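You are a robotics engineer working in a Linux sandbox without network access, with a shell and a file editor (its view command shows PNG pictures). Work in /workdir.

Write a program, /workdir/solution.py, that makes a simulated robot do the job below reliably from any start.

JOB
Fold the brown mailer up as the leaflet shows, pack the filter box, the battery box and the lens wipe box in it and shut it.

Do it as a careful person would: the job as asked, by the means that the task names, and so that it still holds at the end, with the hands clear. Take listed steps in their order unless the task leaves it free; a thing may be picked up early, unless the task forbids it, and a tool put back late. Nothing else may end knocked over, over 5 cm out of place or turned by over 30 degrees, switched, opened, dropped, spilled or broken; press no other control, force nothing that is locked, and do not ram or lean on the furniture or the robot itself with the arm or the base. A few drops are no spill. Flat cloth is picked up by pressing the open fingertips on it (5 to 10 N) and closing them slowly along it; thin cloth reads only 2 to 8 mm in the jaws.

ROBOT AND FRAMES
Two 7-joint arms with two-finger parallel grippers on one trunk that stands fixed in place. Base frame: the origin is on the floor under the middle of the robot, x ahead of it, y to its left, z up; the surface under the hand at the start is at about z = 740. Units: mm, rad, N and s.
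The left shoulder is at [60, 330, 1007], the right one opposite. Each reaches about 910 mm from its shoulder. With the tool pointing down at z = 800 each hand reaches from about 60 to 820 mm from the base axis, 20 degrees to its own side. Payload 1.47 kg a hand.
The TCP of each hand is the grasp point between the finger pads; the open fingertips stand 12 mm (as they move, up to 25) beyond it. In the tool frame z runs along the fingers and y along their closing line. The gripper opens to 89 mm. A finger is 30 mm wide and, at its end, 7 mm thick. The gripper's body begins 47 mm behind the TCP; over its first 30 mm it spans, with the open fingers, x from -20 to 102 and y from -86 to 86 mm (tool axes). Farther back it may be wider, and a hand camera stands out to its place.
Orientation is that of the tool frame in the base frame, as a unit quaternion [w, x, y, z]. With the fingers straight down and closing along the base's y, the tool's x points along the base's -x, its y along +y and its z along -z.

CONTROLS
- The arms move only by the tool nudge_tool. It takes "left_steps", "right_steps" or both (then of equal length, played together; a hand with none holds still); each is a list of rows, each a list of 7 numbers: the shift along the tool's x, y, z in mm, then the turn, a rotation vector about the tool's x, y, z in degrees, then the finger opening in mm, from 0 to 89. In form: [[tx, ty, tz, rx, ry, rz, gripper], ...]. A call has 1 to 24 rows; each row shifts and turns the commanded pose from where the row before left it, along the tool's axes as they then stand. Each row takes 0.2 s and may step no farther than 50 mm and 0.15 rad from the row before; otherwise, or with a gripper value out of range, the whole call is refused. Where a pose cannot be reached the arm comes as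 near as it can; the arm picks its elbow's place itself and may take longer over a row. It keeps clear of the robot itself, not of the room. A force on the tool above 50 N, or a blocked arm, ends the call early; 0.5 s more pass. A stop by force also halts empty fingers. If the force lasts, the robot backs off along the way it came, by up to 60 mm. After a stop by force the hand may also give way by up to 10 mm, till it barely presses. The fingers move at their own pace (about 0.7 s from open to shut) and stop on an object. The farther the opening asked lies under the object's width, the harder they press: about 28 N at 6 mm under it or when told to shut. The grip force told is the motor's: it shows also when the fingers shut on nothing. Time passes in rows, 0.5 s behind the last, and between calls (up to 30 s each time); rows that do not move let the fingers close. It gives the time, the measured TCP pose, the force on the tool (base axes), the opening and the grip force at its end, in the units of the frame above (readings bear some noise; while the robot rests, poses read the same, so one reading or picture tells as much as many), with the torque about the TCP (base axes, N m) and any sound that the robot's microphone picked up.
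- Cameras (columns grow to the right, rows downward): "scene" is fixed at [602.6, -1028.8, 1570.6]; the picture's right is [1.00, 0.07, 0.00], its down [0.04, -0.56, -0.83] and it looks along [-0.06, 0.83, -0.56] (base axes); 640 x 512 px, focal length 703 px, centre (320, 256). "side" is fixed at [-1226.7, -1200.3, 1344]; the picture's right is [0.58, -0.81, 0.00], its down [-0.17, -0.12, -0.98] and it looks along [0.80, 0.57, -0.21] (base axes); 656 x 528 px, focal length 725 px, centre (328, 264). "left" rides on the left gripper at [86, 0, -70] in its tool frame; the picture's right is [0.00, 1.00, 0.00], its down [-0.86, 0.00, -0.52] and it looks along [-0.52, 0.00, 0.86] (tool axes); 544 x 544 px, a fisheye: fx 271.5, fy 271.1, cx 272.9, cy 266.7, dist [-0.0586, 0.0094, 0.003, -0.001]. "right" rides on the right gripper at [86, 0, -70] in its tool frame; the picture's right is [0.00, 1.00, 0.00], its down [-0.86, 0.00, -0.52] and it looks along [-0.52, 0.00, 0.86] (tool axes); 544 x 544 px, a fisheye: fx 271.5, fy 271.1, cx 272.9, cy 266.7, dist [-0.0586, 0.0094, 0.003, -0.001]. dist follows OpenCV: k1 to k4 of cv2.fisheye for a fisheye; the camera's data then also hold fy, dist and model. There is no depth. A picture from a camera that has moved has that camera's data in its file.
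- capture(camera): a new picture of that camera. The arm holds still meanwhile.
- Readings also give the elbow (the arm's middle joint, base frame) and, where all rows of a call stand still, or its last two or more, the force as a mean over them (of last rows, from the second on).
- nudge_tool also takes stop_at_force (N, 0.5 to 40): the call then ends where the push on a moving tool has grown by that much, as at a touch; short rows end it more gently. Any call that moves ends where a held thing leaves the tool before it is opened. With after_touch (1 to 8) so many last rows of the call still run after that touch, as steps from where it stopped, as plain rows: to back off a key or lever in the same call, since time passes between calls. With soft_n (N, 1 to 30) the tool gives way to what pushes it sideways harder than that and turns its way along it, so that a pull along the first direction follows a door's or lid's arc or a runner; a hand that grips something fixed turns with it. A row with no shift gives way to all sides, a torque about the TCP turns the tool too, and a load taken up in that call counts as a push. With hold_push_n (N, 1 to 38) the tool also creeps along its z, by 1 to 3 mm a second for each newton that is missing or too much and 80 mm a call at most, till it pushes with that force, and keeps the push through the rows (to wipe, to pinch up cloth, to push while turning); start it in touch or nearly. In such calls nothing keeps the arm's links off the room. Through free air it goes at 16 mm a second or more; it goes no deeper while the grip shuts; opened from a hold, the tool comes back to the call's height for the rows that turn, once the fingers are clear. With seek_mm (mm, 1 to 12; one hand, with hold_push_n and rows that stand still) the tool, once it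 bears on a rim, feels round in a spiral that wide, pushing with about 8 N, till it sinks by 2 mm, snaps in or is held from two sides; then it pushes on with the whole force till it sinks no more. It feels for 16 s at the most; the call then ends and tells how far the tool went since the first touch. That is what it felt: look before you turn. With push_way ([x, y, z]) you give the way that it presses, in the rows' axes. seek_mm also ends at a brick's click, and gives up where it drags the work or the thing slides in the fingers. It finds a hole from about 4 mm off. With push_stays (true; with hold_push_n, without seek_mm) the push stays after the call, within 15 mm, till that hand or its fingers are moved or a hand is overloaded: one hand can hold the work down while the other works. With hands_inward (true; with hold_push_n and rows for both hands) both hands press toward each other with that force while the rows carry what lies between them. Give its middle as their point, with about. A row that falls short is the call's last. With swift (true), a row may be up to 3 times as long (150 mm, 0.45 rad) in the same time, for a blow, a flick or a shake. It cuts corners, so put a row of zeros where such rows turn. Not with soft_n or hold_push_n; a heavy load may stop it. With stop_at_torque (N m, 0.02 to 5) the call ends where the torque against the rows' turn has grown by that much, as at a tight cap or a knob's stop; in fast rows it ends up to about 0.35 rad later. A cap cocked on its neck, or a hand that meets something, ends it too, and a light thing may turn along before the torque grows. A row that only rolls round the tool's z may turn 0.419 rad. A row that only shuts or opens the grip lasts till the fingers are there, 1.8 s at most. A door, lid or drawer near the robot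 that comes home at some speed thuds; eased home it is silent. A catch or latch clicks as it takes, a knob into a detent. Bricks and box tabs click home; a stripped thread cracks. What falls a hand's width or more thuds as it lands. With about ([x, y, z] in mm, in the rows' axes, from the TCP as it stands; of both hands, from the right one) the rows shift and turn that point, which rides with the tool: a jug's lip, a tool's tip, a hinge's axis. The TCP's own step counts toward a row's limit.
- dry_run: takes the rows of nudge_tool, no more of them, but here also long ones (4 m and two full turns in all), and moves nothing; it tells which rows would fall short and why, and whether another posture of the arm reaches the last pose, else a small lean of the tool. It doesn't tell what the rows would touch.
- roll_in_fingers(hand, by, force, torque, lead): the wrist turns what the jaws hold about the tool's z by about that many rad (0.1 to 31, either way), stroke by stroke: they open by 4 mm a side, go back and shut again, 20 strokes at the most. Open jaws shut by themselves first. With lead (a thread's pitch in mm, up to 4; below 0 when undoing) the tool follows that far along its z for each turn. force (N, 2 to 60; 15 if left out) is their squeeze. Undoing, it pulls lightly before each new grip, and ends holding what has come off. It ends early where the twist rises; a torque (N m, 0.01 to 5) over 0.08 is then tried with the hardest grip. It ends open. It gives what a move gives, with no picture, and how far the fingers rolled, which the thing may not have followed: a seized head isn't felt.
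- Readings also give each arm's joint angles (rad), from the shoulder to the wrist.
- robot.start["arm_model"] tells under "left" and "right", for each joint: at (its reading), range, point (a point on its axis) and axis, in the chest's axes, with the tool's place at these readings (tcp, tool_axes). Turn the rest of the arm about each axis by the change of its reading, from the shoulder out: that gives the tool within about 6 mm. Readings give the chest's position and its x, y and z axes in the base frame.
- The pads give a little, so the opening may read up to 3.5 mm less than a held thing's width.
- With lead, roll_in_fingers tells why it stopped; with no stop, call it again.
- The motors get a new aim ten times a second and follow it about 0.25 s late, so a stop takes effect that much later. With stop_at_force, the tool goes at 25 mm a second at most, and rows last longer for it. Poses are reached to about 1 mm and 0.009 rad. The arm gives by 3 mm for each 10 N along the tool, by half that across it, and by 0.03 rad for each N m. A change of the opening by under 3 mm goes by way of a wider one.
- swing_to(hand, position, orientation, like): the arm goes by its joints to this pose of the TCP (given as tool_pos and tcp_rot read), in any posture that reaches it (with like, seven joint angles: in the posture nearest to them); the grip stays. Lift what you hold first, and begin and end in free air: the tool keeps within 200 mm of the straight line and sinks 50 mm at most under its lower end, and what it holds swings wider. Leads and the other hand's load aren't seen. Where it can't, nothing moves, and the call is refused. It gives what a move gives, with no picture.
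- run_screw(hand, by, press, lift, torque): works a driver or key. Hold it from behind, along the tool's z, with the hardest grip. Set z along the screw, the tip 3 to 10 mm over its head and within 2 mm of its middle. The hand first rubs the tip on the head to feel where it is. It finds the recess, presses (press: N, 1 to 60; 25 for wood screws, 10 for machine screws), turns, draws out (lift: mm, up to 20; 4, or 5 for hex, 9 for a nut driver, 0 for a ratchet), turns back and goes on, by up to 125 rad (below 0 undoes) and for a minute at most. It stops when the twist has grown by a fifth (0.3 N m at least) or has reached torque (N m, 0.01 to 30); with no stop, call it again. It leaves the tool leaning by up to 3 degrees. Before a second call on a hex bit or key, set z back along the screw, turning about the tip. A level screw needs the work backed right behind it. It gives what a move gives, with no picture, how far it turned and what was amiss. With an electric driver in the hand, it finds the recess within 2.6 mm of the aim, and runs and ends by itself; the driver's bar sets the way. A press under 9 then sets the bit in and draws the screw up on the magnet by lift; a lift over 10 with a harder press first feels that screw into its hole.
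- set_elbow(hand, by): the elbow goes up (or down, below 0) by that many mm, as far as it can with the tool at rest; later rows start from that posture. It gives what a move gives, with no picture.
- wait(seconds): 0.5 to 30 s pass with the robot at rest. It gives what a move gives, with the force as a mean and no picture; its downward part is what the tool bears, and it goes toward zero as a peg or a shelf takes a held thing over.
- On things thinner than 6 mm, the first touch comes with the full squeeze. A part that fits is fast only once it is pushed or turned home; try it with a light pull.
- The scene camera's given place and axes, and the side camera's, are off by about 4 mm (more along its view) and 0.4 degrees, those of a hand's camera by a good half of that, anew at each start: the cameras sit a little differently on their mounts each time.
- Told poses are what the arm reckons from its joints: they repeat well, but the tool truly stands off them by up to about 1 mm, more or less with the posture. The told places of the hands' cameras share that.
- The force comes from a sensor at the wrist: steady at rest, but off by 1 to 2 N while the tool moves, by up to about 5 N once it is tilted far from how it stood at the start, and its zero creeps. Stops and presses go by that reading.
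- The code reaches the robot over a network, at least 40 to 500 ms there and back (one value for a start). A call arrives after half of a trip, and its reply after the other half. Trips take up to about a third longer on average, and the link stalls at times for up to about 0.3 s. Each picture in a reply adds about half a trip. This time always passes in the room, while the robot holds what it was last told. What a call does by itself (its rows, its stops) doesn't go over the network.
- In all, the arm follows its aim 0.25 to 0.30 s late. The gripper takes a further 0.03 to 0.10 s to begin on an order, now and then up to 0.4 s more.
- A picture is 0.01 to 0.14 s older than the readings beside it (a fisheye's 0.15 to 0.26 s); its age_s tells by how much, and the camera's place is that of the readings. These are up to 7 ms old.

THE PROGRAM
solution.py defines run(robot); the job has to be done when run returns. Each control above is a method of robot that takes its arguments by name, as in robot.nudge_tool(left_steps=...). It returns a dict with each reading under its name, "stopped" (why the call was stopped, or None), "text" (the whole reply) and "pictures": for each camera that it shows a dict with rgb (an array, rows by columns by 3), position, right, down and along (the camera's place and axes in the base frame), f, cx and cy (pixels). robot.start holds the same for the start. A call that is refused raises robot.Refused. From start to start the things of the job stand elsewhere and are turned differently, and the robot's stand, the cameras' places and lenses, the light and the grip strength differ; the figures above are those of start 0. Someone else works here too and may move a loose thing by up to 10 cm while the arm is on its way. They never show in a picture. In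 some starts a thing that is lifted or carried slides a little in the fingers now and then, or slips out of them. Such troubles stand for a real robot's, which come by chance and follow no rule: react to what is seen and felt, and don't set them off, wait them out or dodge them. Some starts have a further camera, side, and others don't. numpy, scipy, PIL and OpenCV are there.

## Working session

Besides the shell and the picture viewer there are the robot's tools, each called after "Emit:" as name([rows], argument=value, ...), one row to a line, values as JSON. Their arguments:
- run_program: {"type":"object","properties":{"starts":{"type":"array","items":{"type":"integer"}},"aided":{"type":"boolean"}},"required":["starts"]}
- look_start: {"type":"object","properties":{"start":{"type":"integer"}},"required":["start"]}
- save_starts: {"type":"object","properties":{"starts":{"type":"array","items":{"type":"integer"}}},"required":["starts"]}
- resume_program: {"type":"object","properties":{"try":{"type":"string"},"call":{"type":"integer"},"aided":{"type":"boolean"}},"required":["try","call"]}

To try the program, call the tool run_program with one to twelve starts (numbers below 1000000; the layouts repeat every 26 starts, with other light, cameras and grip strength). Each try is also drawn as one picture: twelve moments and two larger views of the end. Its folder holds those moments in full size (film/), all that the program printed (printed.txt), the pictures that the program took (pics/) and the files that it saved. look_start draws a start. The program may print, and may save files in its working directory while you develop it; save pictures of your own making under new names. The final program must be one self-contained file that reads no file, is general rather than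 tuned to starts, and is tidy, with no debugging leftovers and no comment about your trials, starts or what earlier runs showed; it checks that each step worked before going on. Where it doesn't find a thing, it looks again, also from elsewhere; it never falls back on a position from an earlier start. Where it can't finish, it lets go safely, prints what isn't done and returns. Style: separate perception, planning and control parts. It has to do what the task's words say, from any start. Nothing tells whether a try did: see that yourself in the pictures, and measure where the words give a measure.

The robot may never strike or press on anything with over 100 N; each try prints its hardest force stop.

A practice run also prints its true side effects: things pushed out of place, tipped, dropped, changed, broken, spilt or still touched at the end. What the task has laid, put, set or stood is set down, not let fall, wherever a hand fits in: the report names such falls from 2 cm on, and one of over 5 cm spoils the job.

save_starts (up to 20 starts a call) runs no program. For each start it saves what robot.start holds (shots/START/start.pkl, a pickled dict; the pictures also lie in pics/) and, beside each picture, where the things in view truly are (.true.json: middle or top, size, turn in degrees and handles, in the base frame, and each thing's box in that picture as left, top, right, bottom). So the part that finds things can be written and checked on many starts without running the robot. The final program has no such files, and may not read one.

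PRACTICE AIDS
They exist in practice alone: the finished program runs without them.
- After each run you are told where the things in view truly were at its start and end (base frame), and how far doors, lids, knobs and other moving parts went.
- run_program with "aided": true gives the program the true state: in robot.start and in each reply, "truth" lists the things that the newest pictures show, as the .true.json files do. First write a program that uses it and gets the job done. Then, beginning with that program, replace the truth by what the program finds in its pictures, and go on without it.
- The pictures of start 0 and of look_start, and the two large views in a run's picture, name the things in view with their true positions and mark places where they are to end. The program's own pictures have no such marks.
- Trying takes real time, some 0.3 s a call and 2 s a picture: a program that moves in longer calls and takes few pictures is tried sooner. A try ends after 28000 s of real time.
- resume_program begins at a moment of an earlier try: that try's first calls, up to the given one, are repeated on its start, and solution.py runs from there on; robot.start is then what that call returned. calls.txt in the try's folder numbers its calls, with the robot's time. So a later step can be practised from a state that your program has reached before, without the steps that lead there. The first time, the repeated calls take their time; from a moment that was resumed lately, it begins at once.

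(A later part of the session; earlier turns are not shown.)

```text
truly, parts that move: brown mailer right inner wall turns from 90 (shut) to 0 (open) degrees: 0 at the start, -0.1 to 140.9 on the way, 95.3 at the end; brown mailer right wall top turns from 90 (shut) to 0 (open) degrees: 0 at the start, -2.8 to 89 on the way, 85.1 at the end; brown mailer front wall turns from 90 (shut) to 0 (open) degrees: 0 at the start, 0 to 136 on the way, 89 at the end; brown mailer right front ear turns from 90 (shut) to 0 (open) degrees: -0 at the start, -0.9 to 148.9 on the way, 89.5 at the end; brown mailer left front ear turns from 90 (shut) to 0 (open) degrees: -0 at the start, -2.1 to 148.6 on the way, 89.5 at the end; brown mailer right outer wall turns from 90 (shut) to 0 (open) degrees: 0 at the start, 0 to 90.5 on the way, 89.6 at the end; brown mailer left outer wall turns from 90 (shut) to 0 (open) degrees: 0 at the start, 0 to 90.5 on the way, 89.6 at the end; brown mailer right back ear turns from 90 (shut) to 0 (open) degrees: 0 at the start, -0.4 to 143.1 on the way, 89.6 at the end
Trying again: the right hand did not get hold of the ear.
Trying again: a move was stopped: stopped in row 1 (left hand): the force on the tool passed its limit at 50 N (the readings are from after the stop); the commanded pose is now the measured one.
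The mailer is folded, packed and shut.

start 59: the program ran to its end; ended at 1155 s after 433 calls; force stops 0; side effects: none; picture: runs/065_start59/film.png
truly, at the start (base frame, mm): brown mailer middle [530.0, -183.0, 741.0], turned -65.0 degrees; filter box middle [507.0, 243.0, 748.0], turned -2.0 degrees; brown mailer inside top [534.0, -182.0, 743.0], turned -65.0 degrees; battery box middle [799.0, -301.0, 751.0], turned 64.0 degrees; lens wipe box middle [734.0, -392.0, 749.0], turned -17.0 degrees; brown mailer left inner wall middle [447.0, -3.0, 741.0], turned to 0.0 degrees (shut 90.0, open 0.0); brown mailer left wall top middle [461.0, -34.0, 741.0], turned to 0.0 degrees (shut 90.0, open 0.0); brown mailer right front ear middle [499.0, -333.0, 741.0], turned to -0.0 degrees (shut 90.0, open 0.0); brown mailer left outer wall middle [476.0, -65.0, 741.0], turned to 0.0 degrees (shut 90.0, open 0.0); brown mailer front wall middle [446.0, -222.0, 741.0], turned to 0.0 degrees (shut 90.0, open 0.0); brown mailer left front ear middle [396.0, -111.0, 741.0], turned to -0.0 degrees (shut 90.0, open 0.0); brown mailer left back ear middle [562.0, -34.0, 741.0], turned to 0.0 degrees (shut 90.0, open 0.0); brown mailer right outer wall middle [585.0, -301.0, 741.0], turned to 0.0 degrees (shut 90.0, open 0.0); brown mailer right wall top middle [600.0, -333.0, 741.0], turned to 0.0 degrees (shut 90.0, open 0.0); brown mailer right inner wall middle [614.0, -364.0, 741.0], turned to 0.0 degrees (shut 90.0, open 0.0); brown mailer left lid wing middle [652.0, -5.0, 741.0], turned to 0.0 degrees (shut 90.0, open 0.0)
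truly, at the end (base frame, mm): brown mailer middle [513.0, -32.0, 741.0], turned -86.0 degrees; filter box middle [490.0, -28.0, 751.0], turned 4.0 degrees; brown mailer inside top [517.0, -32.0, 743.0], turned -86.0 degrees; battery box middle [530.0, 29.0, 754.0], turned 93.0 degrees; lens wipe box middle [533.0, -83.0, 752.0], turned 96.0 degrees; brown mailer left wall top middle [507.0, 63.0, 805.0], turned to 88.8 degrees (shut 90.0, open 0.0); brown mailer right wall top middle [519.0, -127.0, 805.0], turned to 89.8 degrees (shut 90.0, open 0.0); brown mailer left front ear middle [473.0, 61.0, 772.0], turned to 89.5 degrees (shut 90.0, open 0.0); brown mailer right front ear middle [484.0, -129.0, 772.0], turned to 89.5 degrees (shut 90.0, open 0.0); brown mailer left lid wing middle [508.0, 56.0, 780.0], turned to 87.9 degrees (shut 90.0, open 0.0); brown mailer right lid wing middle [519.0, -120.0, 780.0], turned to 87.9 degrees (shut 90.0, open 0.0); brown mailer lid middle [515.0, -32.0, 804.0], turned to 90.6 degrees (shut 90.0, open 0.0); brown mailer left outer wall middle [507.0, 66.0, 773.0], turned to 89.6 degrees (shut 90.0, open 0.0); brown mailer left inner wall middle [507.0, 60.0, 774.0], turned to 91.6 degrees (shut 90.0, open 0.0); brown mailer right outer wall middle [519.0, -130.0, 773.0], turned to 89.6 degrees (shut 90.0, open 0.0); brown mailer right inner wall middle [519.0, -124.0, 774.0], turned to 90.7 degrees (shut 90.0, open 0.0)
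truly, parts that move: brown mailer left inner wall turns from 90 (shut) to 0 (open) degrees: 0 at the start, 0 to 139.9 on the way, 91.6 at the end; brown mailer left wall top turns from 90 (shut) to 0 (open) degrees: 0 at the start, -2.5 to 90.7 on the way, 88.8 at the end; brown mailer right front ear turns from 90 (shut) to 0 (open) degrees: -0 at the start, -0.5 to 146.2 on the way, 89.5 at the end; brown mailer left outer wall turns from 90 (shut) to 0 (open) degrees: 0 at the start, 0 to 90.5 on the way, 89.6 at the end; brown mailer front wall turns from 90 (shut) to 0 (open) degrees: 0 at the start, 0 to 136 on the way, 88.8 at the end; brown mailer left front ear turns from 90 (shut) to 0 (open) degrees: -0 at the start, -2.1 to 144.2 on the way, 89.5 at the end; brown mailer left back ear turns from 90 (shut) to 0 (open) degrees: 0 at the start, -1.3 to 145.6 on the way, 89.5 at the end; brown mailer right outer wall turns from 90 (shut) to 0 (open) degrees: 0 at the start, 0 to 90.5 on the way, 89.6 at the end
The mailer is folded, packed and shut.

start 60: the program ran to its end; ended at 1199 s after 465 calls; force stops 1, the hardest at 50 N; side effects: none; picture: runs/065_start60/film.png
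truly, at the start (base frame, mm): brown mailer middle [519.0, -3.0, 741.0], turned -88.0 degrees; filter box middle [422.0, 283.0, 748.0], turned 164.0 degrees; brown mailer inside top [523.0, -2.0, 743.0], turned -88.0 degrees; battery box middle [412.0, -294.0, 751.0], turned -157.0 degrees; lens wipe box middle [686.0, -254.0, 749.0], turned 56.0 degrees; brown mailer left front ear middle [423.0, 116.0, 741.0], turned to -0.0 degrees (shut 90.0, open 0.0); brown mailer left outer wall middle [515.0, 127.0, 741.0], turned to 0.0 degrees (shut 90.0, open 0.0); brown mailer left wall top middle [513.0, 162.0, 741.0], turned to 0.0 degrees (shut 90.0, open 0.0); brown mailer left inner wall middle [512.0, 196.0, 741.0], turned to 0.0 degrees (shut 90.0, open 0.0); brown mailer front wall middle [426.0, -6.0, 741.0], turned to 0.0 degrees (shut 90.0, open 0.0); brown mailer left back ear middle [606.0, 123.0, 741.0], turned to 0.0 degrees (shut 90.0, open 0.0); brown mailer back wall middle [612.0, 1.0, 741.0], turned to -0.0 degrees (shut 90.0, open 0.0); brown mailer right front ear middle [432.0, -128.0, 741.0], turned to -0.0 degrees (shut 90.0, open 0.0); brown mailer right inner wall middle [526.0, -202.0, 741.0], turned to 0.0 degrees (shut 90.0, open 0.0); brown mailer right wall top middle [525.0, -167.0, 741.0], turned to 0.0 degrees (shut 90.0, open 0.0); brown mailer right outer wall middle [524.0, -133.0, 741.0], turned to 0.0 degrees (shut 90.0, open 0.0)
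truly, at the end (base frame, mm): brown mailer middle [495.0, -24.0, 741.0], turned -87.0 degrees; filter box middle [471.0, -21.0, 751.0], turned -87.0 degrees; battery box middle [507.0, 36.0, 754.0], turned 93.0 degrees; lens wipe box middle [510.0, -76.0, 752.0], turned 94.0 degrees; brown mailer left wall top middle [491.0, 71.0, 805.0], turned to 87.6 degrees (shut 90.0, open 0.0); brown mailer right wall top middle [500.0, -119.0, 805.0], turned to 87.4 degrees (shut 90.0, open 0.0); brown mailer left front ear middle [457.0, 70.0, 771.0], turned to 89.6 degrees (shut 90.0, open 0.0); brown mailer left lid wing middle [492.0, 64.0, 781.0], turned to 87.9 degrees (shut 90.0, open 0.0); brown mailer right front ear middle [466.0, -120.0, 771.0], turned to 89.6 degrees (shut 90.0, open 0.0); brown mailer right lid wing middle [500.0, -111.0, 781.0], turned to 88.3 degrees (shut 90.0, open 0.0); brown mailer lid middle [497.0, -24.0, 804.0], turned to 90.1 degrees (shut 90.0, open 0.0); brown mailer left outer wall middle [491.0, 75.0, 773.0], turned to 89.6 degrees (shut 90.0, open 0.0); brown mailer left inner wall middle [491.0, 68.0, 774.0], turned to 92.8 degrees (shut 90.0, open 0.0); brown mailer right inner wall middle [500.0, -115.0, 774.0], turned to 92.6 degrees (shut 90.0, open 0.0); brown mailer right outer wall middle [500.0, -122.0, 773.0], turned to 89.6 degrees (shut 90.0, open 0.0); brown mailer tuck flap middle [437.0, -27.0, 776.0], turned to 89.5 degrees (shut 90.0, open 0.0)
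truly, parts that move: brown mailer left front ear turns from 90 (shut) to 0 (open) degrees: -0 at the start, -3 to 149.1 on the way, 89.6 at the end; brown mailer left outer wall turns from 90 (shut) to 0 (open) degrees: 0 at the start, -1.1 to 90.5 on the way, 89.6 at the end; brown mailer left wall top turns from 90 (shut) to 0 (open) degrees: 0 at the start, -2.7 to 89.4 on the way, 87.6 at the end; brown mailer left inner wall turns from 90 (shut) to 0 (open) degrees: 0 at the start, 0 to 140 on the way, 92.8 at the end; brown mailer front wall turns from 90 (shut) to 0 (open) degrees: 0 at the start, 0 to 136.8 on the way, 90.4 at the end; brown mailer left back ear turns from 90 (shut) to 0 (open) degrees: 0 at the start, -1.2 to 145.1 on the way, 89.5 at the end; brown mailer back wall turns from 90 (shut) to 0 (open) degrees: -0 at the start, -0.1 to 136.2 on the way, 89.9 at the end; brown mailer right front ear turns from 90 (shut) to 0 (open) degrees: -0 at the start, -1.6 to 147.5 on the way, 89.6 at the end
Trying again: a move was stopped: stopped in row 1 (left hand): the force on the tool passed its limit at 50 N (the readings are from after the stop); the commanded pose is now the measured one.
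The mailer is folded, packed and shut.

start 21: the program ran to its end; ended at 1206 s after 423 calls; force stops 0; side effects: none; picture: runs/065_start21/film.png
truly, at the start (base frame, mm): brown mailer middle [411.0, 175.0, 741.0], turned -131.0 degrees; filter box middle [457.0, 471.0, 748.0], turned -65.0 degrees; brown mailer inside top [414.0, 172.0, 743.0], turned -131.0 degrees; battery box middle [601.0, -195.0, 751.0], turned -2.0 degrees; lens wipe box middle [341.0, -225.0, 749.0], turned -31.0 degrees; brown mailer left front ear middle [421.0, 328.0, 741.0], turned to -0.0 degrees (shut 90.0, open 0.0); brown mailer left wall top middle [518.0, 300.0, 741.0], turned to 0.0 degrees (shut 90.0, open 0.0); brown mailer left outer wall middle [495.0, 274.0, 741.0], turned to 0.0 degrees (shut 90.0, open 0.0); brown mailer left inner wall middle [540.0, 327.0, 741.0], turned to 0.0 degrees (shut 90.0, open 0.0); brown mailer front wall middle [340.0, 235.0, 741.0], turned to 0.0 degrees (shut 90.0, open 0.0); brown mailer right back ear middle [401.0, 22.0, 741.0], turned to 0.0 degrees (shut 90.0, open 0.0); brown mailer left back ear middle [560.0, 209.0, 741.0], turned to 0.0 degrees (shut 90.0, open 0.0); brown mailer right lid wing middle [480.0, -29.0, 741.0], turned to 0.0 degrees (shut 90.0, open 0.0); brown mailer right inner wall middle [282.0, 24.0, 741.0], turned to 0.0 degrees (shut 90.0, open 0.0); brown mailer right wall top middle [304.0, 50.0, 741.0], turned to 0.0 degrees (shut 90.0, open 0.0); brown mailer right outer wall middle [327.0, 76.0, 741.0], turned to 0.0 degrees (shut 90.0, open 0.0)
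truly, at the end (base frame, mm): brown mailer middle [489.0, -28.0, 741.0], turned -89.0 degrees; filter box middle [457.0, 471.0, 748.0], turned -65.0 degrees; brown mailer inside top [493.0, -28.0, 743.0], turned -89.0 degrees; battery box middle [509.0, 30.0, 754.0], turned 91.0 degrees; lens wipe box middle [508.0, -81.0, 752.0], turned 92.0 degrees; brown mailer right lid wing middle [554.0, -138.0, 865.0], turned to 0.3 degrees (shut 90.0, open 0.0); brown mailer tuck flap middle [553.0, -27.0, 952.0], turned to -0.0 degrees (shut 90.0, open 0.0); brown mailer left lid wing middle [550.0, 83.0, 865.0], turned to 0.1 degrees (shut 90.0, open 0.0); brown mailer right wall top middle [490.0, -123.0, 805.0], turned to 89.2 degrees (shut 90.0, open 0.0); brown mailer lid middle [552.0, -27.0, 864.0], turned to -0.7 degrees (shut 90.0, open 0.0); brown mailer right outer wall middle [490.0, -127.0, 773.0], turned to 89.6 degrees (shut 90.0, open 0.0); brown mailer right inner wall middle [490.0, -120.0, 774.0], turned to 90.2 degrees (shut 90.0, open 0.0); brown mailer left wall top middle [487.0, 67.0, 805.0], turned to 88.9 degrees (shut 90.0, open 0.0); brown mailer right front ear middle [456.0, -124.0, 772.0], turned to 89.5 degrees (shut 90.0, open 0.0); brown mailer left outer wall middle [487.0, 70.0, 773.0], turned to 89.6 degrees (shut 90.0, open 0.0); brown mailer left back ear middle [521.0, 67.0, 772.0], turned to 89.5 degrees (shut 90.0, open 0.0)
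truly, parts that move: brown mailer left front ear turns from 90 (shut) to 0 (open) degrees: -0 at the start, -1.8 to 145.5 on the way, 89.5 at the end; brown mailer left wall top turns from 90 (shut) to 0 (open) degrees: 0 at the start, -2.6 to 90.1 on the way, 88.9 at the end; brown mailer left outer wall turns from 90 (shut) to 0 (open) degrees: 0 at the start, -0.1 to 90.5 on the way, 89.6 at the end; brown mailer left inner wall turns from 90 (shut) to 0 (open) degrees: 0 at the start, 0 to 140.3 on the way, 90.4 at the end; brown mailer front wall turns from 90 (shut) to 0 (open) degrees: 0 at the start, 0 to 135.7 on the way, 89.1 at the end; brown mailer right back ear turns from 90 (shut) to 0 (open) degrees: 0 at the start, -1 to 144.6 on the way, 89.5 at the end; brown mailer left back ear turns from 90 (shut) to 0 (open) degrees: 0 at the start, -1.2 to 145.8 on the way, 89.5 at the end; brown mailer right lid wing turns from 90 (shut) to 0 (open) degrees: 0 at the start, 0 to 0.4 on the way, 0.3 at the end
Trying again: the left arm does not reach its work.
Trying again: the left arm does not reach its work.
Trying again: the left arm does not reach its work.
Trying again: the left arm does not reach its work.
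Trying again: the left arm does not reach its work.
Trying again: the left arm does not reach its work.
Trying again: the left arm does not reach its work.
Trying again: the left arm does not reach its work.
Not done: the filter box could not be packed.

start 22: the program ran to its end; ended at 1172 s after 436 calls; force stops 0; side effects: none; picture: runs/065_start22/film.png
truly, at the start (base frame, mm): brown mailer middle [568.0, -14.0, 741.0], turned -82.0 degrees; filter box middle [486.0, 288.0, 748.0], turned 83.0 degrees; brown mailer inside top [572.0, -14.0, 743.0], turned -82.0 degrees; battery box middle [477.0, -259.0, 751.0], turned -82.0 degrees; lens wipe box middle [731.0, -308.0, 749.0], turned 173.0 degrees; brown mailer left front ear middle [459.0, 93.0, 741.0], turned to -0.0 degrees (shut 90.0, open 0.0); brown mailer left inner wall middle [539.0, 183.0, 741.0], turned to 0.0 degrees (shut 90.0, open 0.0); brown mailer left wall top middle [544.0, 149.0, 741.0], turned to 0.0 degrees (shut 90.0, open 0.0); brown mailer left outer wall middle [549.0, 114.0, 741.0], turned to 0.0 degrees (shut 90.0, open 0.0); brown mailer right front ear middle [495.0, -149.0, 741.0], turned to -0.0 degrees (shut 90.0, open 0.0); brown mailer front wall middle [476.0, -28.0, 741.0], turned to 0.0 degrees (shut 90.0, open 0.0); brown mailer left back ear middle [641.0, 120.0, 741.0], turned to 0.0 degrees (shut 90.0, open 0.0); brown mailer right wall top middle [592.0, -177.0, 741.0], turned to 0.0 degrees (shut 90.0, open 0.0); brown mailer right inner wall middle [597.0, -211.0, 741.0], turned to 0.0 degrees (shut 90.0, open 0.0); brown mailer right outer wall middle [587.0, -143.0, 741.0], turned to 0.0 degrees (shut 90.0, open 0.0); brown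 mailer back wall middle [660.0, -1.0, 741.0], turned to -0.0 degrees (shut 90.0, open 0.0)
truly, at the end (base frame, mm): brown mailer middle [510.0, -36.0, 741.0], turned -88.0 degrees; filter box middle [483.0, -32.0, 751.0], turned 92.0 degrees; brown mailer inside top [514.0, -35.0, 743.0], turned -88.0 degrees; battery box middle [522.0, 24.0, 754.0], turned -88.0 degrees; lens wipe box middle [526.0, -87.0, 752.0], turned 93.0 degrees; brown mailer left wall top middle [507.0, 59.0, 805.0], turned to 88.5 degrees (shut 90.0, open 0.0); brown mailer right wall top middle [514.0, -131.0, 805.0], turned to 87.6 degrees (shut 90.0, open 0.0); brown mailer left front ear middle [473.0, 58.0, 772.0], turned to 89.5 degrees (shut 90.0, open 0.0); brown mailer right front ear middle [480.0, -132.0, 772.0], turned to 89.5 degrees (shut 90.0, open 0.0); brown mailer left lid wing middle [507.0, 52.0, 780.0], turned to 87.9 degrees (shut 90.0, open 0.0); brown mailer right lid wing middle [514.0, -123.0, 780.0], turned to 88.0 degrees (shut 90.0, open 0.0); brown mailer lid middle [511.0, -36.0, 804.0], turned to 90.2 degrees (shut 90.0, open 0.0); brown mailer left outer wall middle [507.0, 63.0, 773.0], turned to 89.6 degrees (shut 90.0, open 0.0); brown mailer left inner wall middle [507.0, 56.0, 774.0], turned to 91.9 degrees (shut 90.0, open 0.0); brown mailer right inner wall middle [514.0, -127.0, 774.0], turned to 92.6 degrees (shut 90.0, open 0.0); brown mailer right outer wall middle [514.0, -134.0, 773.0], turned to 89.6 degrees (shut 90.0, open 0.0)
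truly, parts that move: brown mailer left front ear turns from 90 (shut) to 0 (open) degrees: -0 at the start, -1.9 to 149.3 on the way, 89.5 at the end; brown mailer left inner wall turns from 90 (shut) to 0 (open) degrees: 0 at the start, 0 to 139 on the way, 91.9 at the end; brown mailer left wall top turns from 90 (shut) to 0 (open) degrees: 0 at the start, -1.8 to 90.5 on the way, 88.5 at the end; brown mailer left outer wall turns from 90 (shut) to 0 (open) degrees: 0 at the start, -0.5 to 90.5 on the way, 89.6 at the end; brown mailer right front ear turns from 90 (shut) to 0 (open) degrees: -0 at the start, -0.7 to 147.4 on the way, 89.5 at the end; brown mailer front wall turns from 90 (shut) to 0 (open) degrees: 0 at the start, 0 to 136 on the way, 89.5 at the end; brown mailer left back ear turns from 90 (shut) to 0 (open) degrees: 0 at the start, -1.2 to 145.4 on the way, 89.6 at the end; brown mailer right wall top turns from 90 (shut) to 0 (open) degrees: 0 at the start, -2.8 to 91.1 on the way, 87.6 at the end
The mailer is folded, packed and shut.

start 24: the program ran to its end; ended at 1112 s after 443 calls; force stops 0; side effects: none; picture: runs/065_start24/film.png
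truly, at the start (base frame, mm): brown mailer middle [528.0, 123.0, 741.0], turned -101.0 degrees; filter box middle [428.0, 377.0, 748.0], turned -148.0 degrees; brown mailer inside top [532.0, 122.0, 743.0], turned -101.0 degrees; battery box middle [534.0, -187.0, 751.0], turned -145.0 degrees; lens wipe box middle [751.0, -177.0, 749.0], turned 96.0 degrees; brown mailer left front ear middle [462.0, 261.0, 741.0], turned to -0.0 degrees (shut 90.0, open 0.0); brown mailer front wall middle [437.0, 141.0, 741.0], turned to 0.0 degrees (shut 90.0, open 0.0); brown mailer right inner wall middle [489.0, -73.0, 741.0], turned to 0.0 degrees (shut 90.0, open 0.0); brown mailer left outer wall middle [553.0, 250.0, 741.0], turned to 0.0 degrees (shut 90.0, open 0.0); brown mailer left wall top middle [560.0, 284.0, 741.0], turned to 0.0 degrees (shut 90.0, open 0.0); brown mailer right wall top middle [496.0, -39.0, 741.0], turned to 0.0 degrees (shut 90.0, open 0.0); brown mailer right front ear middle [414.0, 20.0, 741.0], turned to -0.0 degrees (shut 90.0, open 0.0); brown mailer left inner wall middle [567.0, 318.0, 741.0], turned to 0.0 degrees (shut 90.0, open 0.0); brown mailer right outer wall middle [503.0, -5.0, 741.0], turned to 0.0 degrees (shut 90.0, open 0.0); brown mailer left back ear middle [642.0, 225.0, 741.0], turned to 0.0 degrees (shut 90.0, open 0.0); brown mailer back wall middle [619.0, 105.0, 741.0], turned to -0.0 degrees (shut 90.0, open 0.0)
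truly, at the end (base frame, mm): brown mailer middle [481.0, -26.0, 741.0], turned -87.0 degrees; filter box middle [456.0, -24.0, 751.0], turned 93.0 degrees; battery box middle [494.0, 33.0, 754.0], turned -87.0 degrees; lens wipe box middle [502.0, -78.0, 752.0], turned 94.0 degrees; brown mailer left wall top middle [476.0, 69.0, 805.0], turned to 88.7 degrees (shut 90.0, open 0.0); brown mailer right wall top middle [486.0, -121.0, 805.0], turned to 88.9 degrees (shut 90.0, open 0.0); brown mailer left front ear middle [442.0, 67.0, 771.0], turned to 89.6 degrees (shut 90.0, open 0.0); brown mailer left lid wing middle [477.0, 62.0, 781.0], turned to 87.9 degrees (shut 90.0, open 0.0); brown mailer right front ear middle [452.0, -123.0, 771.0], turned to 89.6 degrees (shut 90.0, open 0.0); brown mailer right lid wing middle [486.0, -114.0, 781.0], turned to 88.3 degrees (shut 90.0, open 0.0); brown mailer lid middle [483.0, -26.0, 805.0], turned to 90.3 degrees (shut 90.0, open 0.0); brown mailer left outer wall middle [475.0, 72.0, 773.0], turned to 89.6 degrees (shut 90.0, open 0.0); brown mailer left inner wall middle [476.0, 66.0, 774.0], turned to 91.7 degrees (shut 90.0, open 0.0); brown mailer right outer wall middle [486.0, -124.0, 773.0], turned to 89.6 degrees (shut 90.0, open 0.0); brown mailer right inner wall middle [486.0, -118.0, 774.0], turned to 91.1 degrees (shut 90.0, open 0.0); brown mailer tuck flap middle [423.0, -29.0, 776.0], turned to 89.4 degrees (shut 90.0, open 0.0)
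truly, parts that move: brown mailer left front ear turns from 90 (shut) to 0 (open) degrees: -0 at the start, -1.9 to 145.8 on the way, 89.6 at the end; brown mailer front wall turns from 90 (shut) to 0 (open) degrees: 0 at the start, 0 to 135.8 on the way, 90.7 at the end; brown mailer right inner wall turns from 90 (shut) to 0 (open) degrees: 0 at the start, -0.1 to 139.7 on the way, 91.1 at the end; brown mailer left outer wall turns from 90 (shut) to 0 (open) degrees: 0 at the start, -0.1 to 90.5 on the way, 89.6 at the end; brown mailer left wall top turns from 90 (shut) to 0 (open) degrees: 0 at the start, -2.7 to 91 on the way, 88.7 at the end; brown mailer right wall top turns from 90 (shut) to 0 (open) degrees: 0 at the start, -2.7 to 92.3 on the way, 88.9 at the end; brown mailer right front ear turns from 90 (shut) to 0 (open) degrees: -0 at the start, -0.4 to 145.1 on the way, 89.6 at the end; brown mailer left inner wall turns from 90 (shut) to 0 (open) degrees: 0 at the start, 0 to 139.5 on the way, 91.7 at the end
The mailer is folded, packed and shut.

start 25: the program ran to its end; ended at 1162 s after 456 calls; force stops 0; side effects: none; picture: runs/065_start25/film.png
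truly, at the start (base frame, mm): brown mailer middle [516.0, 68.0, 741.0], turned -93.0 degrees; filter box middle [427.0, 417.0, 748.0], turned 165.0 degrees; brown mailer inside top [520.0, 67.0, 743.0], turned -93.0 degrees; battery box middle [381.0, -201.0, 751.0], turned -41.0 degrees; lens wipe box middle [605.0, -267.0, 749.0], turned -57.0 degrees; brown mailer right inner wall middle [506.0, -131.0, 741.0], turned to 0.0 degrees (shut 90.0, open 0.0); brown mailer left outer wall middle [523.0, 197.0, 741.0], turned to 0.0 degrees (shut 90.0, open 0.0); brown mailer left wall top middle [525.0, 232.0, 741.0], turned to 0.0 degrees (shut 90.0, open 0.0); brown mailer right wall top middle [508.0, -97.0, 741.0], turned to 0.0 degrees (shut 90.0, open 0.0); brown mailer left inner wall middle [526.0, 266.0, 741.0], turned to 0.0 degrees (shut 90.0, open 0.0); brown mailer left front ear middle [431.0, 194.0, 741.0], turned to -0.0 degrees (shut 90.0, open 0.0); brown mailer right outer wall middle [509.0, -62.0, 741.0], turned to 0.0 degrees (shut 90.0, open 0.0); brown mailer left back ear middle [614.0, 185.0, 741.0], turned to 0.0 degrees (shut 90.0, open 0.0); brown mailer right front ear middle [418.0, -50.0, 741.0], turned to -0.0 degrees (shut 90.0, open 0.0); brown mailer front wall middle [423.0, 72.0, 741.0], turned to 0.0 degrees (shut 90.0, open 0.0); brown mailer right back ear middle [601.0, -59.0, 741.0], turned to 0.0 degrees (shut 90.0, open 0.0)
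truly, at the end (base frame, mm): brown mailer middle [495.0, -30.0, 741.0], turned -85.0 degrees; filter box middle [472.0, -28.0, 751.0], turned 94.0 degrees; brown mailer inside top [499.0, -30.0, 743.0], turned -85.0 degrees; battery box middle [508.0, 30.0, 754.0], turned -85.0 degrees; lens wipe box middle [518.0, -81.0, 752.0], turned -84.0 degrees; brown mailer left wall top middle [487.0, 65.0, 805.0], turned to 88.6 degrees (shut 90.0, open 0.0); brown mailer right wall top middle [503.0, -125.0, 805.0], turned to 88.4 degrees (shut 90.0, open 0.0); brown mailer left front ear middle [453.0, 62.0, 772.0], turned to 89.5 degrees (shut 90.0, open 0.0); brown mailer left lid wing middle [488.0, 57.0, 781.0], turned to 87.9 degrees (shut 90.0, open 0.0); brown mailer right front ear middle [469.0, -128.0, 772.0], turned to 89.5 degrees (shut 90.0, open 0.0); brown mailer lid middle [496.0, -30.0, 804.0], turned to 90.0 degrees (shut 90.0, open 0.0); brown mailer right lid wing middle [503.0, -118.0, 781.0], turned to 88.0 degrees (shut 90.0, open 0.0); brown mailer left outer wall middle [487.0, 68.0, 773.0], turned to 89.6 degrees (shut 90.0, open 0.0); brown mailer left inner wall middle [487.0, 61.0, 774.0], turned to 91.8 degrees (shut 90.0, open 0.0); brown mailer right inner wall middle [503.0, -122.0, 774.0], turned to 91.9 degrees (shut 90.0, open 0.0); brown mailer right outer wall middle [504.0, -128.0, 773.0], turned to 89.6 degrees (shut 90.0, open 0.0)
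truly, parts that move: brown mailer right inner wall turns from 90 (shut) to 0 (open) degrees: 0 at the start, 0 to 140 on the way, 91.9 at the end; brown mailer left outer wall turns from 90 (shut) to 0 (open) degrees: 0 at the start, 0 to 90.5 on the way, 89.6 at the end; brown mailer left wall top turns from 90 (shut) to 0 (open) degrees: 0 at the start, -2.5 to 90.5 on the way, 88.6 at the end; brown mailer right wall top turns from 90 (shut) to 0 (open) degrees: 0 at the start, -2.7 to 91.7 on the way, 88.4 at the end; brown mailer left inner wall turns from 90 (shut) to 0 (open) degrees: 0 at the start, 0 to 140.8 on the way, 91.8 at the end; brown mailer left front ear turns from 90 (shut) to 0 (open) degrees: -0 at the start, -1.8 to 145.1 on the way, 89.5 at the end; brown mailer right outer wall turns from 90 (shut) to 0 (open) degrees: 0 at the start, -0.4 to 90.5 on the way, 89.6 at the end; brown mailer left back ear turns from 90 (shut) to 0 (open) degrees: 0 at the start, -1.3 to 144.2 on the way, 89.5 at the end
Trying again: the battery box is not where it was.
The mailer is folded, packed and shut.

start 37: the program ran to its end; ended at 1154 s after 448 calls; force stops 0; side effects: none; picture: runs/065_start37/film.png
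truly, at the start (base frame, mm): brown mailer middle [546.0, -112.0, 741.0], turned -87.0 degrees; filter box middle [633.0, 154.0, 748.0], turned 83.0 degrees; brown mailer inside top [550.0, -112.0, 743.0], turned -87.0 degrees; battery box middle [628.0, -424.0, 751.0], turned 40.0 degrees; lens wipe box middle [773.0, -417.0, 749.0], turned -127.0 degrees; brown mailer left inner wall middle [535.0, 87.0, 741.0], turned to 0.0 degrees (shut 90.0, open 0.0); brown mailer left front ear middle [448.0, 5.0, 741.0], turned to -0.0 degrees (shut 90.0, open 0.0); brown mailer left wall top middle [537.0, 53.0, 741.0], turned to 0.0 degrees (shut 90.0, open 0.0); brown mailer left outer wall middle [539.0, 18.0, 741.0], turned to 0.0 degrees (shut 90.0, open 0.0); brown mailer left back ear middle [631.0, 16.0, 741.0], turned to 0.0 degrees (shut 90.0, open 0.0); brown mailer right front ear middle [461.0, -239.0, 741.0], turned to -0.0 degrees (shut 90.0, open 0.0); brown mailer front wall middle [453.0, -117.0, 741.0], turned to 0.0 degrees (shut 90.0, open 0.0); brown mailer right inner wall middle [557.0, -311.0, 741.0], turned to 0.0 degrees (shut 90.0, open 0.0); brown mailer right wall top middle [555.0, -276.0, 741.0], turned to 0.0 degrees (shut 90.0, open 0.0); brown mailer right outer wall middle [553.0, -242.0, 741.0], turned to 0.0 degrees (shut 90.0, open 0.0); brown mailer back wall middle [639.0, -107.0, 741.0], turned to -0.0 degrees (shut 90.0, open 0.0)
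truly, at the end (base frame, mm): brown mailer middle [561.0, -42.0, 741.0], turned -84.0 degrees; filter box middle [538.0, -41.0, 751.0], turned 96.0 degrees; brown mailer inside top [565.0, -42.0, 743.0], turned -84.0 degrees; battery box middle [575.0, 21.0, 754.0], turned 95.0 degrees; lens wipe box middle [583.0, -99.0, 752.0], turned -83.0 degrees; brown mailer left wall top middle [552.0, 52.0, 805.0], turned to 82.7 degrees (shut 90.0, open 0.0); brown mailer right wall top middle [570.0, -137.0, 805.0], turned to 88.7 degrees (shut 90.0, open 0.0); brown mailer left front ear middle [518.0, 49.0, 772.0], turned to 89.6 degrees (shut 90.0, open 0.0); brown mailer right front ear middle [537.0, -140.0, 772.0], turned to 89.6 degrees (shut 90.0, open 0.0); brown mailer left lid wing middle [554.0, 45.0, 779.0], turned to 87.9 degrees (shut 90.0, open 0.0); brown mailer lid middle [563.0, -42.0, 803.0], turned to 92.2 degrees (shut 90.0, open 0.0); brown mailer left inner wall middle [552.0, 49.0, 774.0], turned to 97.7 degrees (shut 90.0, open 0.0); brown mailer left outer wall middle [551.0, 56.0, 773.0], turned to 89.7 degrees (shut 90.0, open 0.0); brown mailer right lid wing middle [571.0, -130.0, 779.0], turned to 87.9 degrees (shut 90.0, open 0.0); brown mailer right inner wall middle [570.0, -134.0, 774.0], turned to 91.7 degrees (shut 90.0, open 0.0); brown mailer right outer wall middle [571.0, -140.0, 773.0], turned to 89.6 degrees (shut 90.0, open 0.0)
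truly, parts that move: brown mailer left inner wall turns from 90 (shut) to 0 (open) degrees: 0 at the start, 0 to 140.4 on the way, 97.7 at the end; brown mailer left front ear turns from 90 (shut) to 0 (open) degrees: -0 at the start, -2.2 to 148.1 on the way, 89.6 at the end; brown mailer left wall top turns from 90 (shut) to 0 (open) degrees: 0 at the start, -2.6 to 84.2 on the way, 82.7 at the end; brown mailer left outer wall turns from 90 (shut) to 0 (open) degrees: 0 at the start, -0.2 to 90.5 on the way, 89.7 at the end; brown mailer left back ear turns from 90 (shut) to 0 (open) degrees: 0 at the start, -3.2 to 142.6 on the way, 89.6 at the end; brown mailer right front ear turns from 90 (shut) to 0 (open) degrees: -0 at the start, -0.6 to 150.5 on the way, 89.6 at the end; brown mailer front wall turns from 90 (shut) to 0 (open) degrees: 0 at the start, -0.4 to 136.1 on the way, 90.4 at the end; brown mailer right inner wall turns from 90 (shut) to 0 (open) degrees: 0 at the start, 0 to 139.1 on the way, 91.7 at the end
The mailer is folded, packed and shut.

start 72: the program ran to its end; ended at 1269 s after 475 calls; force stops 0; side effects: none; picture: runs/065_start72/film.png
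truly, at the start (base frame, mm): brown mailer middle [582.0, 33.0, 741.0], turned 40.0 degrees; filter box middle [534.0, 376.0, 748.0], turned -154.0 degrees; brown mailer inside top [579.0, 36.0, 743.0], turned 40.0 degrees; battery box middle [524.0, -203.0, 751.0], turned 120.0 degrees; lens wipe box middle [677.0, -242.0, 749.0], turned 81.0 degrees; brown mailer left front ear middle [546.0, -116.0, 741.0], turned to -0.0 degrees (shut 90.0, open 0.0); brown mailer left inner wall middle [429.0, -94.0, 741.0], turned to 0.0 degrees (shut 90.0, open 0.0); brown mailer left wall top middle [455.0, -72.0, 741.0], turned to 0.0 degrees (shut 90.0, open 0.0); brown mailer left outer wall middle [482.0, -50.0, 741.0], turned to 0.0 degrees (shut 90.0, open 0.0); brown mailer tuck flap middle [408.0, 243.0, 741.0], turned to -0.0 degrees (shut 90.0, open 0.0); brown mailer lid middle [464.0, 175.0, 741.0], turned to -0.0 degrees (shut 90.0, open 0.0); brown mailer left lid wing middle [379.0, 106.0, 741.0], turned to 0.0 degrees (shut 90.0, open 0.0); brown mailer right lid wing middle [549.0, 246.0, 741.0], turned to 0.0 degrees (shut 90.0, open 0.0); brown mailer back wall middle [523.0, 105.0, 741.0], turned to -0.0 degrees (shut 90.0, open 0.0); brown mailer front wall middle [641.0, -38.0, 741.0], turned to 0.0 degrees (shut 90.0, open 0.0); brown mailer left back ear middle [429.0, 26.0, 741.0], turned to 0.0 degrees (shut 90.0, open 0.0)
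truly, at the end (base frame, mm): brown mailer middle [509.0, -30.0, 741.0], turned -83.0 degrees; brown mailer inside top [512.0, -29.0, 743.0], turned -83.0 degrees; battery box middle [520.0, 32.0, 754.0], turned -83.0 degrees; lens wipe box middle [535.0, -78.0, 752.0], turned 99.0 degrees; brown mailer left wall top middle [497.0, 65.0, 805.0], turned to 88.9 degrees (shut 90.0, open 0.0); brown mailer right wall top middle [520.0, -124.0, 805.0], turned to 85.8 degrees (shut 90.0, open 0.0); brown mailer left lid wing middle [498.0, 58.0, 781.0], turned to 88.1 degrees (shut 90.0, open 0.0); brown mailer left front ear middle [463.0, 61.0, 772.0], turned to 89.6 degrees (shut 90.0, open 0.0); brown mailer right front ear middle [487.0, -128.0, 772.0], turned to 89.6 degrees (shut 90.0, open 0.0); brown mailer lid middle [510.0, -29.0, 804.0], turned to 90.1 degrees (shut 90.0, open 0.0); brown mailer left outer wall middle [496.0, 68.0, 773.0], turned to 89.6 degrees (shut 90.0, open 0.0); brown mailer left inner wall middle [497.0, 62.0, 774.0], turned to 91.4 degrees (shut 90.0, open 0.0); brown mailer right lid wing middle [520.0, -117.0, 781.0], turned to 87.9 degrees (shut 90.0, open 0.0); brown mailer right inner wall middle [520.0, -121.0, 774.0], turned to 94.5 degrees (shut 90.0, open 0.0); brown mailer right outer wall middle [521.0, -127.0, 773.0], turned to 89.6 degrees (shut 90.0, open 0.0); brown mailer tuck flap middle [451.0, -37.0, 776.0], turned to 89.5 degrees (shut 90.0, open 0.0)
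truly, parts that move: brown mailer left front ear turns from 90 (shut) to 0 (open) degrees: -0 at the start, -1.9 to 147.5 on the way, 89.6 at the end; brown mailer left inner wall turns from 90 (shut) to 0 (open) degrees: 0 at the start, 0 to 140.1 on the way, 91.4 at the end; brown mailer left wall top turns from 90 (shut) to 0 (open) degrees: 0 at the start, -2.4 to 91.8 on the way, 88.9 at the end; brown mailer left outer wall turns from 90 (shut) to 0 (open) degrees: 0 at the start, -0.1 to 90.5 on the way, 89.6 at the end; brown mailer tuck flap turns from 90 (shut) to 0 (open) degrees: -0 at the start, -0.1 to 108.9 on the way, 89.5 at the end; brown mailer lid turns from 90 (shut) to 0 (open) degrees: -0 at the start, -0.3 to 93.3 on the way, 90.1 at the end; brown mailer left lid wing turns from 90 (shut) to 0 (open) degrees: 0 at the start, 0 to 89.8 on the way, 88.1 at the end; brown mailer right lid wing turns from 90 (shut) to 0 (open) degrees: 0 at the start, -0.5 to 88.8 on the way, 87.9 at the end
The mailer is folded, packed and shut.

start 29: the program ran to its end; ended at 1258 s after 488 calls; force stops 1, the hardest at 50 N; side effects: none; picture: runs/065_start29/film.png
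truly, at the start (base frame, mm): brown mailer middle [553.0, -239.0, 741.0], turned -105.0 degrees; filter box middle [466.0, 208.0, 748.0], turned -120.0 degrees; brown mailer inside top [557.0, -240.0, 743.0], turned -105.0 degrees; battery box middle [433.0, -475.0, 751.0], turned -110.0 degrees; lens wipe box middle [619.0, -503.0, 749.0], turned 74.0 degrees; brown mailer right inner wall middle [502.0, -431.0, 741.0], turned to 0.0 degrees (shut 90.0, open 0.0); brown mailer right wall top middle [511.0, -398.0, 741.0], turned to 0.0 degrees (shut 90.0, open 0.0); brown mailer right front ear middle [433.0, -333.0, 741.0], turned to -0.0 degrees (shut 90.0, open 0.0); brown mailer right outer wall middle [520.0, -365.0, 741.0], turned to 0.0 degrees (shut 90.0, open 0.0); brown mailer left front ear middle [496.0, -97.0, 741.0], turned to -0.0 degrees (shut 90.0, open 0.0); brown mailer right back ear middle [610.0, -381.0, 741.0], turned to 0.0 degrees (shut 90.0, open 0.0); brown mailer left wall top middle [596.0, -80.0, 741.0], turned to 0.0 degrees (shut 90.0, open 0.0); brown mailer left inner wall middle [605.0, -47.0, 741.0], turned to 0.0 degrees (shut 90.0, open 0.0); brown mailer left outer wall middle [587.0, -113.0, 741.0], turned to 0.0 degrees (shut 90.0, open 0.0); brown mailer front wall middle [464.0, -215.0, 741.0], turned to 0.0 degrees (shut 90.0, open 0.0); brown mailer left back ear middle [674.0, -145.0, 741.0], turned to 0.0 degrees (shut 90.0, open 0.0)
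truly, at the end (base frame, mm): brown mailer middle [477.0, -96.0, 741.0], turned -89.0 degrees; filter box middle [455.0, -92.0, 751.0], turned -179.0 degrees; brown mailer inside top [481.0, -96.0, 743.0], turned -89.0 degrees; battery box middle [492.0, -37.0, 754.0], turned -89.0 degrees; lens wipe box middle [490.0, -149.0, 752.0], turned -88.0 degrees; brown mailer left wall top middle [475.0, -1.0, 805.0], turned to 88.3 degrees (shut 90.0, open 0.0); brown mailer right wall top middle [479.0, -191.0, 805.0], turned to 88.8 degrees (shut 90.0, open 0.0); brown mailer left front ear middle [441.0, -1.0, 772.0], turned to 89.6 degrees (shut 90.0, open 0.0); brown mailer left lid wing middle [476.0, -8.0, 781.0], turned to 88.2 degrees (shut 90.0, open 0.0); brown mailer right front ear middle [445.0, -192.0, 772.0], turned to 89.5 degrees (shut 90.0, open 0.0); brown mailer right lid wing middle [479.0, -183.0, 781.0], turned to 88.6 degrees (shut 90.0, open 0.0); brown mailer lid middle [478.0, -96.0, 804.0], turned to 90.1 degrees (shut 90.0, open 0.0); brown mailer left outer wall middle [475.0, 3.0, 773.0], turned to 89.6 degrees (shut 90.0, open 0.0); brown mailer left inner wall middle [475.0, -4.0, 774.0], turned to 91.8 degrees (shut 90.0, open 0.0); brown mailer right outer wall middle [479.0, -194.0, 773.0], turned to 89.6 degrees (shut 90.0, open 0.0); brown mailer right inner wall middle [479.0, -187.0, 774.0], turned to 90.9 degrees (shut 90.0, open 0.0)
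truly, parts that move: brown mailer right inner wall turns from 90 (shut) to 0 (open) degrees: 0 at the start, 0 to 140.6 on the way, 90.9 at the end; brown mailer right wall top turns from 90 (shut) to 0 (open) degrees: 0 at the start, -2.7 to 91.7 on the way, 88.8 at the end; brown mailer right front ear turns from 90 (shut) to 0 (open) degrees: -0 at the start, -0.2 to 150.8 on the way, 89.5 at the end; brown mailer right outer wall turns from 90 (shut) to 0 (open) degrees: 0 at the start, -0.3 to 90.5 on the way, 89.6 at the end; brown mailer left front ear turns from 90 (shut) to 0 (open) degrees: -0 at the start, -1.7 to 147.6 on the way, 89.6 at the end; brown mailer right back ear turns from 90 (shut) to 0 (open) degrees: 0 at the start, -1 to 143.6 on the way, 89.5 at the end; brown mailer left wall top turns from 90 (shut) to 0 (open) degrees: 0 at the start, -2.5 to 90.4 on the way, 88.3 at the end; brown mailer left inner wall turns from 90 (shut) to 0 (open) degrees: 0 at the start, 0 to 139.7 on the way, 91.8 at the end
Trying again: the filter box has moved.
Trying again: a move was stopped: stopped in row 1 (right hand): the force on the tool passed its limit at 50 N (the readings are from after the stop); the commanded pose is now the measured one.
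The mailer is folded, packed and shut.
```

```bash
cd /workdir; for s in 57 60 29; do echo "== $s"; grep -B7 -A4 "!!" runs/065_start$s/log.txt | grep -v "enter" | cut -c1-200; done; grep -c "## elbow" runs/065_*/log.txt | tr '\n' ' '; grep -h "leant" runs/065_*/log.txt; for d in runs/065_*; do grep "## elbow" $d/log.txt | sort -k5 -n -r | head -1; done
```

```text
== 57
158.5 #56 held [ 0.1  0.1 -0.5] [-2.9  1.3 24.4] |
170.0 #61 lift 1.2 [10.7 -0.6  4.8] [-1.1 -1.9 23.5] |
171.1 #62 lift 1.2 [ 9.7 -1.7  5.8] [-1.3 -1.9 23.9] |
172.1 #63 lift 1.2 [ 7.8 -0.7  5.4] [-1.2 -1.9 23.8] |
176.9 #64 lifting [ 0.2  0.6 -0.2] |
185.2 #67 grasp ear 0.0 [ 0.6 -0.3  0. ] |
   !! TROUBLE the right hand did not get hold of the ear
200.2 #74 look |
      seen [501.8 -40.5 -91.9] f=-1 Rfe=1
213.4 #78 touched [-0.5  0.3 -0.2] |
--
563.1 #190 held [-1.8  1.2 -1. ] [-3.1  3.9 25.8] |
574.0 #195 lift 0.8 [ 5.3 -0.5  2. ] [-3.4 -1.9 23.7] | ~=499,-48,741_y-88
575.0 #196 lift 0.8 [ 7.3 -0.6  2.2] [-3.4 -1.9 23.6] |
576.1 #197 lift 0.8 [ 8.6 -1.7  2.7] [-3.3 -1.7 23.7] |
581.1 #198 lifting [ 1.4 -0.5  0.1] | Rin=54 Rout=7 Rtop=12
   >> stopped in row 1 (left hand): the force on the tool passed its limit at 50 N (the readings are from after the stop); the commanded pose is now the mea
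   !! TROUBLE a move was stopped: stopped in row 1 (left hand): the force on the tool passed its limit at 50 N (the readings are from after the stop); the commanded pose is now the measured one
606.8 #209 look | Lout=1 Rin=26
      seen [499.6 -48.6 -88.5] f=75 Rfe=87 b=69 Rbe=84 lid=-0 Lfe=89 Lbe=85 Rout=0 Rtop=-9 Rin=37
625.5 #213 touched [-0.4  0.6 -0.4] |
== 60
168.6 #65 touched [ 0.4 -0.5  0.2] |
171.8 #67 held [ 0.2 -1.  -0.3] [-2.1  0.6 25.4] |
182.6 #72 lift 1.1 [ 8.8 -1.   4.7] [ 0.  -1.7 23.1] |
187.5 #73 lifting [ 6.  -2.8 10.6] | Rfe=70
   >> stopped in row 1 (left hand): the force on the tool passed its limit at 50 N (the readings are from after the stop); the commanded pose is now the mea
   !! TROUBLE a move was stopped: stopped in row 1 (left hand): the force on the tool passed its limit at 50 N (the readings are from after the stop); the commanded pose is now the measured one
211.8 #84 look | Rfe=33 ~=498,-18,742_y-91
      seen [498.1 -17.8 -91.3] f=1 Rfe=32
225.4 #88 touched [ 0.3 -0.4  0. ] |
== 29
 31.9 #11 hover battery box 1.3 0.7 79.3 |
 38.1 #14 gripped 44.1 | bat=433,-475,751_y-109
 42.4 #16 set down [ 0.4  0.5 -0.3] 44.1 | bat=434,-527,751_y-130
 57.1 #22 hover filter box 0.7 0.1 81.2 |
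 63.0 #25 gripped 48.1 | fil=499,115,748_y-122
 65.4 #28 hover filter box 100.7 2.3 91.4 |
   !! TROUBLE the filter box has moved
 86.7 #39 survey 348.0 [-1.8  0.7  3.2  0.1 -0.  -0. ] [ 0.9 -0.2  0.  -0.2  0.   0. ] |
      seen [ 553.4 -239.  -105.1]
 86.7 #39 arrange [465. -90. -90.] 13 filter box |
--
627.3 #222 touched [-1.3 -0.2 -0.6] |
630.5 #224 held [-1.1 -0.5 -1.3] [-1.6 -0.4 25. ] |
641.2 #229 lift 0.7 [-4.9 -0.1  3. ] [-0.4 -0.6 22.5] |
642.1 #230 lift 0.7 [-8.3 -1.1  4.1] [-0.3 -0.6 22.7] |
647.0 #231 lifting [-2.   0.8  0.3] | Lin=49 Lout=10 Ltop=13
   >> stopped in row 1 (right hand): the force on the tool passed its limit at 50 N (the readings are from after the stop); the commanded pose is now the me
   !! TROUBLE a move was stopped: stopped in row 1 (right hand): the force on the tool passed its limit at 50 N (the readings are from after the stop); the commanded pose is now the measured one
672.0 #242 look | Rout=43 ~=471,-93,741_y-90
      seen [472.3 -93.2 -90.1] f=74 Rfe=86 b=70 Rbe=84 lid=-0 Lfe=85 Lbe=85 Rout=42 Rtop=4 Rin=24 Lout=-0 Ltop=-0 Lin=25
689.7 #246 touched [ 0.7  0.  -0.5] |
runs/065_start21/log.txt:1 runs/065_start22/log.txt:0 runs/065_start24/log.txt:2 runs/065_start25/log.txt:0 runs/065_start29/log.txt:0 runs/065_start37/log.txt:0 runs/065_start52/log.txt:0 runs/065_start54/log.txt:0 runs/065_start57/log.txt:0 runs/065_start59/log.txt:0 runs/065_start60/log.txt:0 runs/065_start72/log.txt:0    >> the right wrist leant on something, up to 14 N
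   >> the right wrist leant on something, up to 17 N
   >> the right wrist leant on something, up to 16 N
   ## elbow 1 swing_to 459.2 [455.6, 338.4, 1032.4]
   ## elbow 1 swing_to 396.1 [391.2, 247.2, 1070.0]
```

```bash
cd /workdir; grep -B5 -A3 "leant" runs/065_*/log.txt | cut -c1-220; echo; grep -h "## elbow" runs/065_*/log.txt; grep -h "lifting" runs/065_*/log.txt | awk '{$1="";$2="";$3="";print}' | tr -s ' ' | paste - - - - | cut -c1-230
```

```text
runs/065_start22/log.txt-178.9 #67 held [-0.6  0.1 -0.4] [-0.6  0.9 24.2] |
runs/065_start22/log.txt-178.9 #67 enter right 4.3 |
runs/065_start22/log.txt-192.0 #72 lift 0.9 [ 7.5 -1.2  4.8] [-0.9 -0.4 24.4] |
runs/065_start22/log.txt-196.7 #73 lifting [ 4.2 -1.   9.2] | Rfe=70
runs/065_start22/log.txt-204.9 #76 grasp ear 3.3 [-1.8  0.8  1.1] | Rfe=60
runs/065_start22/log.txt:   >> the right wrist leant on something, up to 14 N
runs/065_start22/log.txt:   >> the right wrist leant on something, up to 17 N
runs/065_start22/log.txt-230.8 #82 peak [-0.4 -0.   2.1] | Lfe=-2 Rfe=-1 b=1 f=136 ~=513,-22,743_y-92_t1
runs/065_start22/log.txt:   >> the right wrist leant on something, up to 16 N
runs/065_start22/log.txt-250.2 #90 look | Lfe=-1 Lout=0 Rbe=1 Rfe=13 Rout=1 Rtop=0 f=80 ~=513,-23,742_y-93
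runs/065_start22/log.txt-      seen [512.4 -23.1 -92.8] f=80 Rfe=13
runs/065_start22/log.txt-256.6 #91 enter left 1.6 | b=0

   ## elbow 1 swing_to 459.2 [455.6, 338.4, 1032.4]
   ## elbow 1 swing_to 396.1 [391.2, 247.2, 1070.0]
   ## elbow 379 nudge_tool 366.0 [371.6, 59.9, 1069.8]
 [ 6.1 -2.6 8.8] | Rfe=69	 [ 2.7 -1.8 4.8] | Rbe=72	 [ 1.5 -0.3 0.7] | Rin=58 Rout=5 Rtop=10	 [-5. -2.5 8.1] | Lin=62 Ltop=8
 [ 4.2 -1. 9.2] | Rfe=70	 [3. 0.6 2.1] | Rbe=73	 [ 1.7 -0.5 0.4] | Rin=53 Rout=9 Rtop=12	 [-1.2 0.4 0.2] | Lin=50 Lout=9 Ltop=13
 [ 7.4 -2.6 9.1] | Rfe=69	 [2.4 0.2 1.2] | Rbe=72	 [1.9 0.5 0.5] | Rin=58 Rout=4 Rtop=11	 [-4.9 -2.6 8.2] | Lin=63 Ltop=7
 [ 5.4 -2.1 9.4] | Rfe=69	 [ 0.9 -0.3 0. ] | Rbe=74	 [ 1.5 -0.6 0.5] | Rin=52 Rout=8 Rtop=12 Rw=0	 [-1.5 -0. 0.8] | Lin=51 Lout=8 Ltop=13 Rout=43
 [ 5. -2.6 7.9] | Rfe=69	 [ 3.1 -2.4 5.5] | Rbe=72	 [ 2.2 -0.6 0.8] | Rin=54 Rout=8 Rtop=11	 [-2. 0.8 0.3] | Lin=49 Lout=10 Ltop=13
 [ 5.1 -3.2 10.2] | Rfe=69 ~=555,-32,742_y-90	 [ 3.9 -2.8 7.5] | Rbe=72 ~=555,-30,742_y-89	 [ 1.1 -0.2 0.6] | Rin=58 Rout=4 Rtop=13	 [-4.4 -2.3 7.8] | Lin=67 Ltop=7 ~=551,-30,741_y-87
 [ 5.2 -1.7 9.1] | Rfe=70	 [3.1 0.6 1.4] | Rbe=73 ~=496,-22,742_y-90	 [1.7 0.3 0.7] | Rin=54 Rout=7 Rtop=12 ~=489,-28,741_y-86	 [-1.8 -0.2 0.6] | Lin=51 Lout=8 Ltop=13
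 [ 5.3 -3.2 9.9] | Rfe=69	 [ 4. -3.1 8.3] | Rbe=71	 [1.8 0.3 0.4] | Rin=54 Rout=8 Rtop=12	 [-1.6 -0.9 1. ] | Lin=55 Lout=7 Ltop=11
 [ 0.2 0.6 -0.2] |	 [ 5.8 -2.6 10.6] | Rfe=69	 [ 3.1 -0.3 2.2] | Rbe=73	 [ 1.4 -0.5 0.1] | Rin=54 Rout=7 Rtop=12
 [-1.8 -0.4 -0.1] | Lin=51 Lout=8 Ltop=13	 [ 4.5 -2. 9.3] | Rfe=70	 [ 3.7 -0.3 2.4] | Rbe=74	 [ 1.7 -0.3 0.9] | Rin=58 Rout=6 Rtop=11
 [-1.7 0.4 0.5] | Lin=59 Lout=5 Ltop=11	 [ 6. -2.8 10.6] | Rfe=70	 [ 2.8 -0.5 -0.2] | Rbe=73	 [1.2 0.1 0.7] | Rin=60 Rout=3 Rtop=11
 [-5.1 -3. 8.4] | Lin=64 Ltop=7	 [ 5.2 -2. 11.2] | Rfe=69	 [ 5. -3.7 8.1] | Rbe=71	 [0.9 0. 1.1] | Rin=62 Rout=3 Rtop=10 ~=503,-26,741_y-85
 [-5.4 -4. 11.9] | Lin=65 Ltop=8			
```

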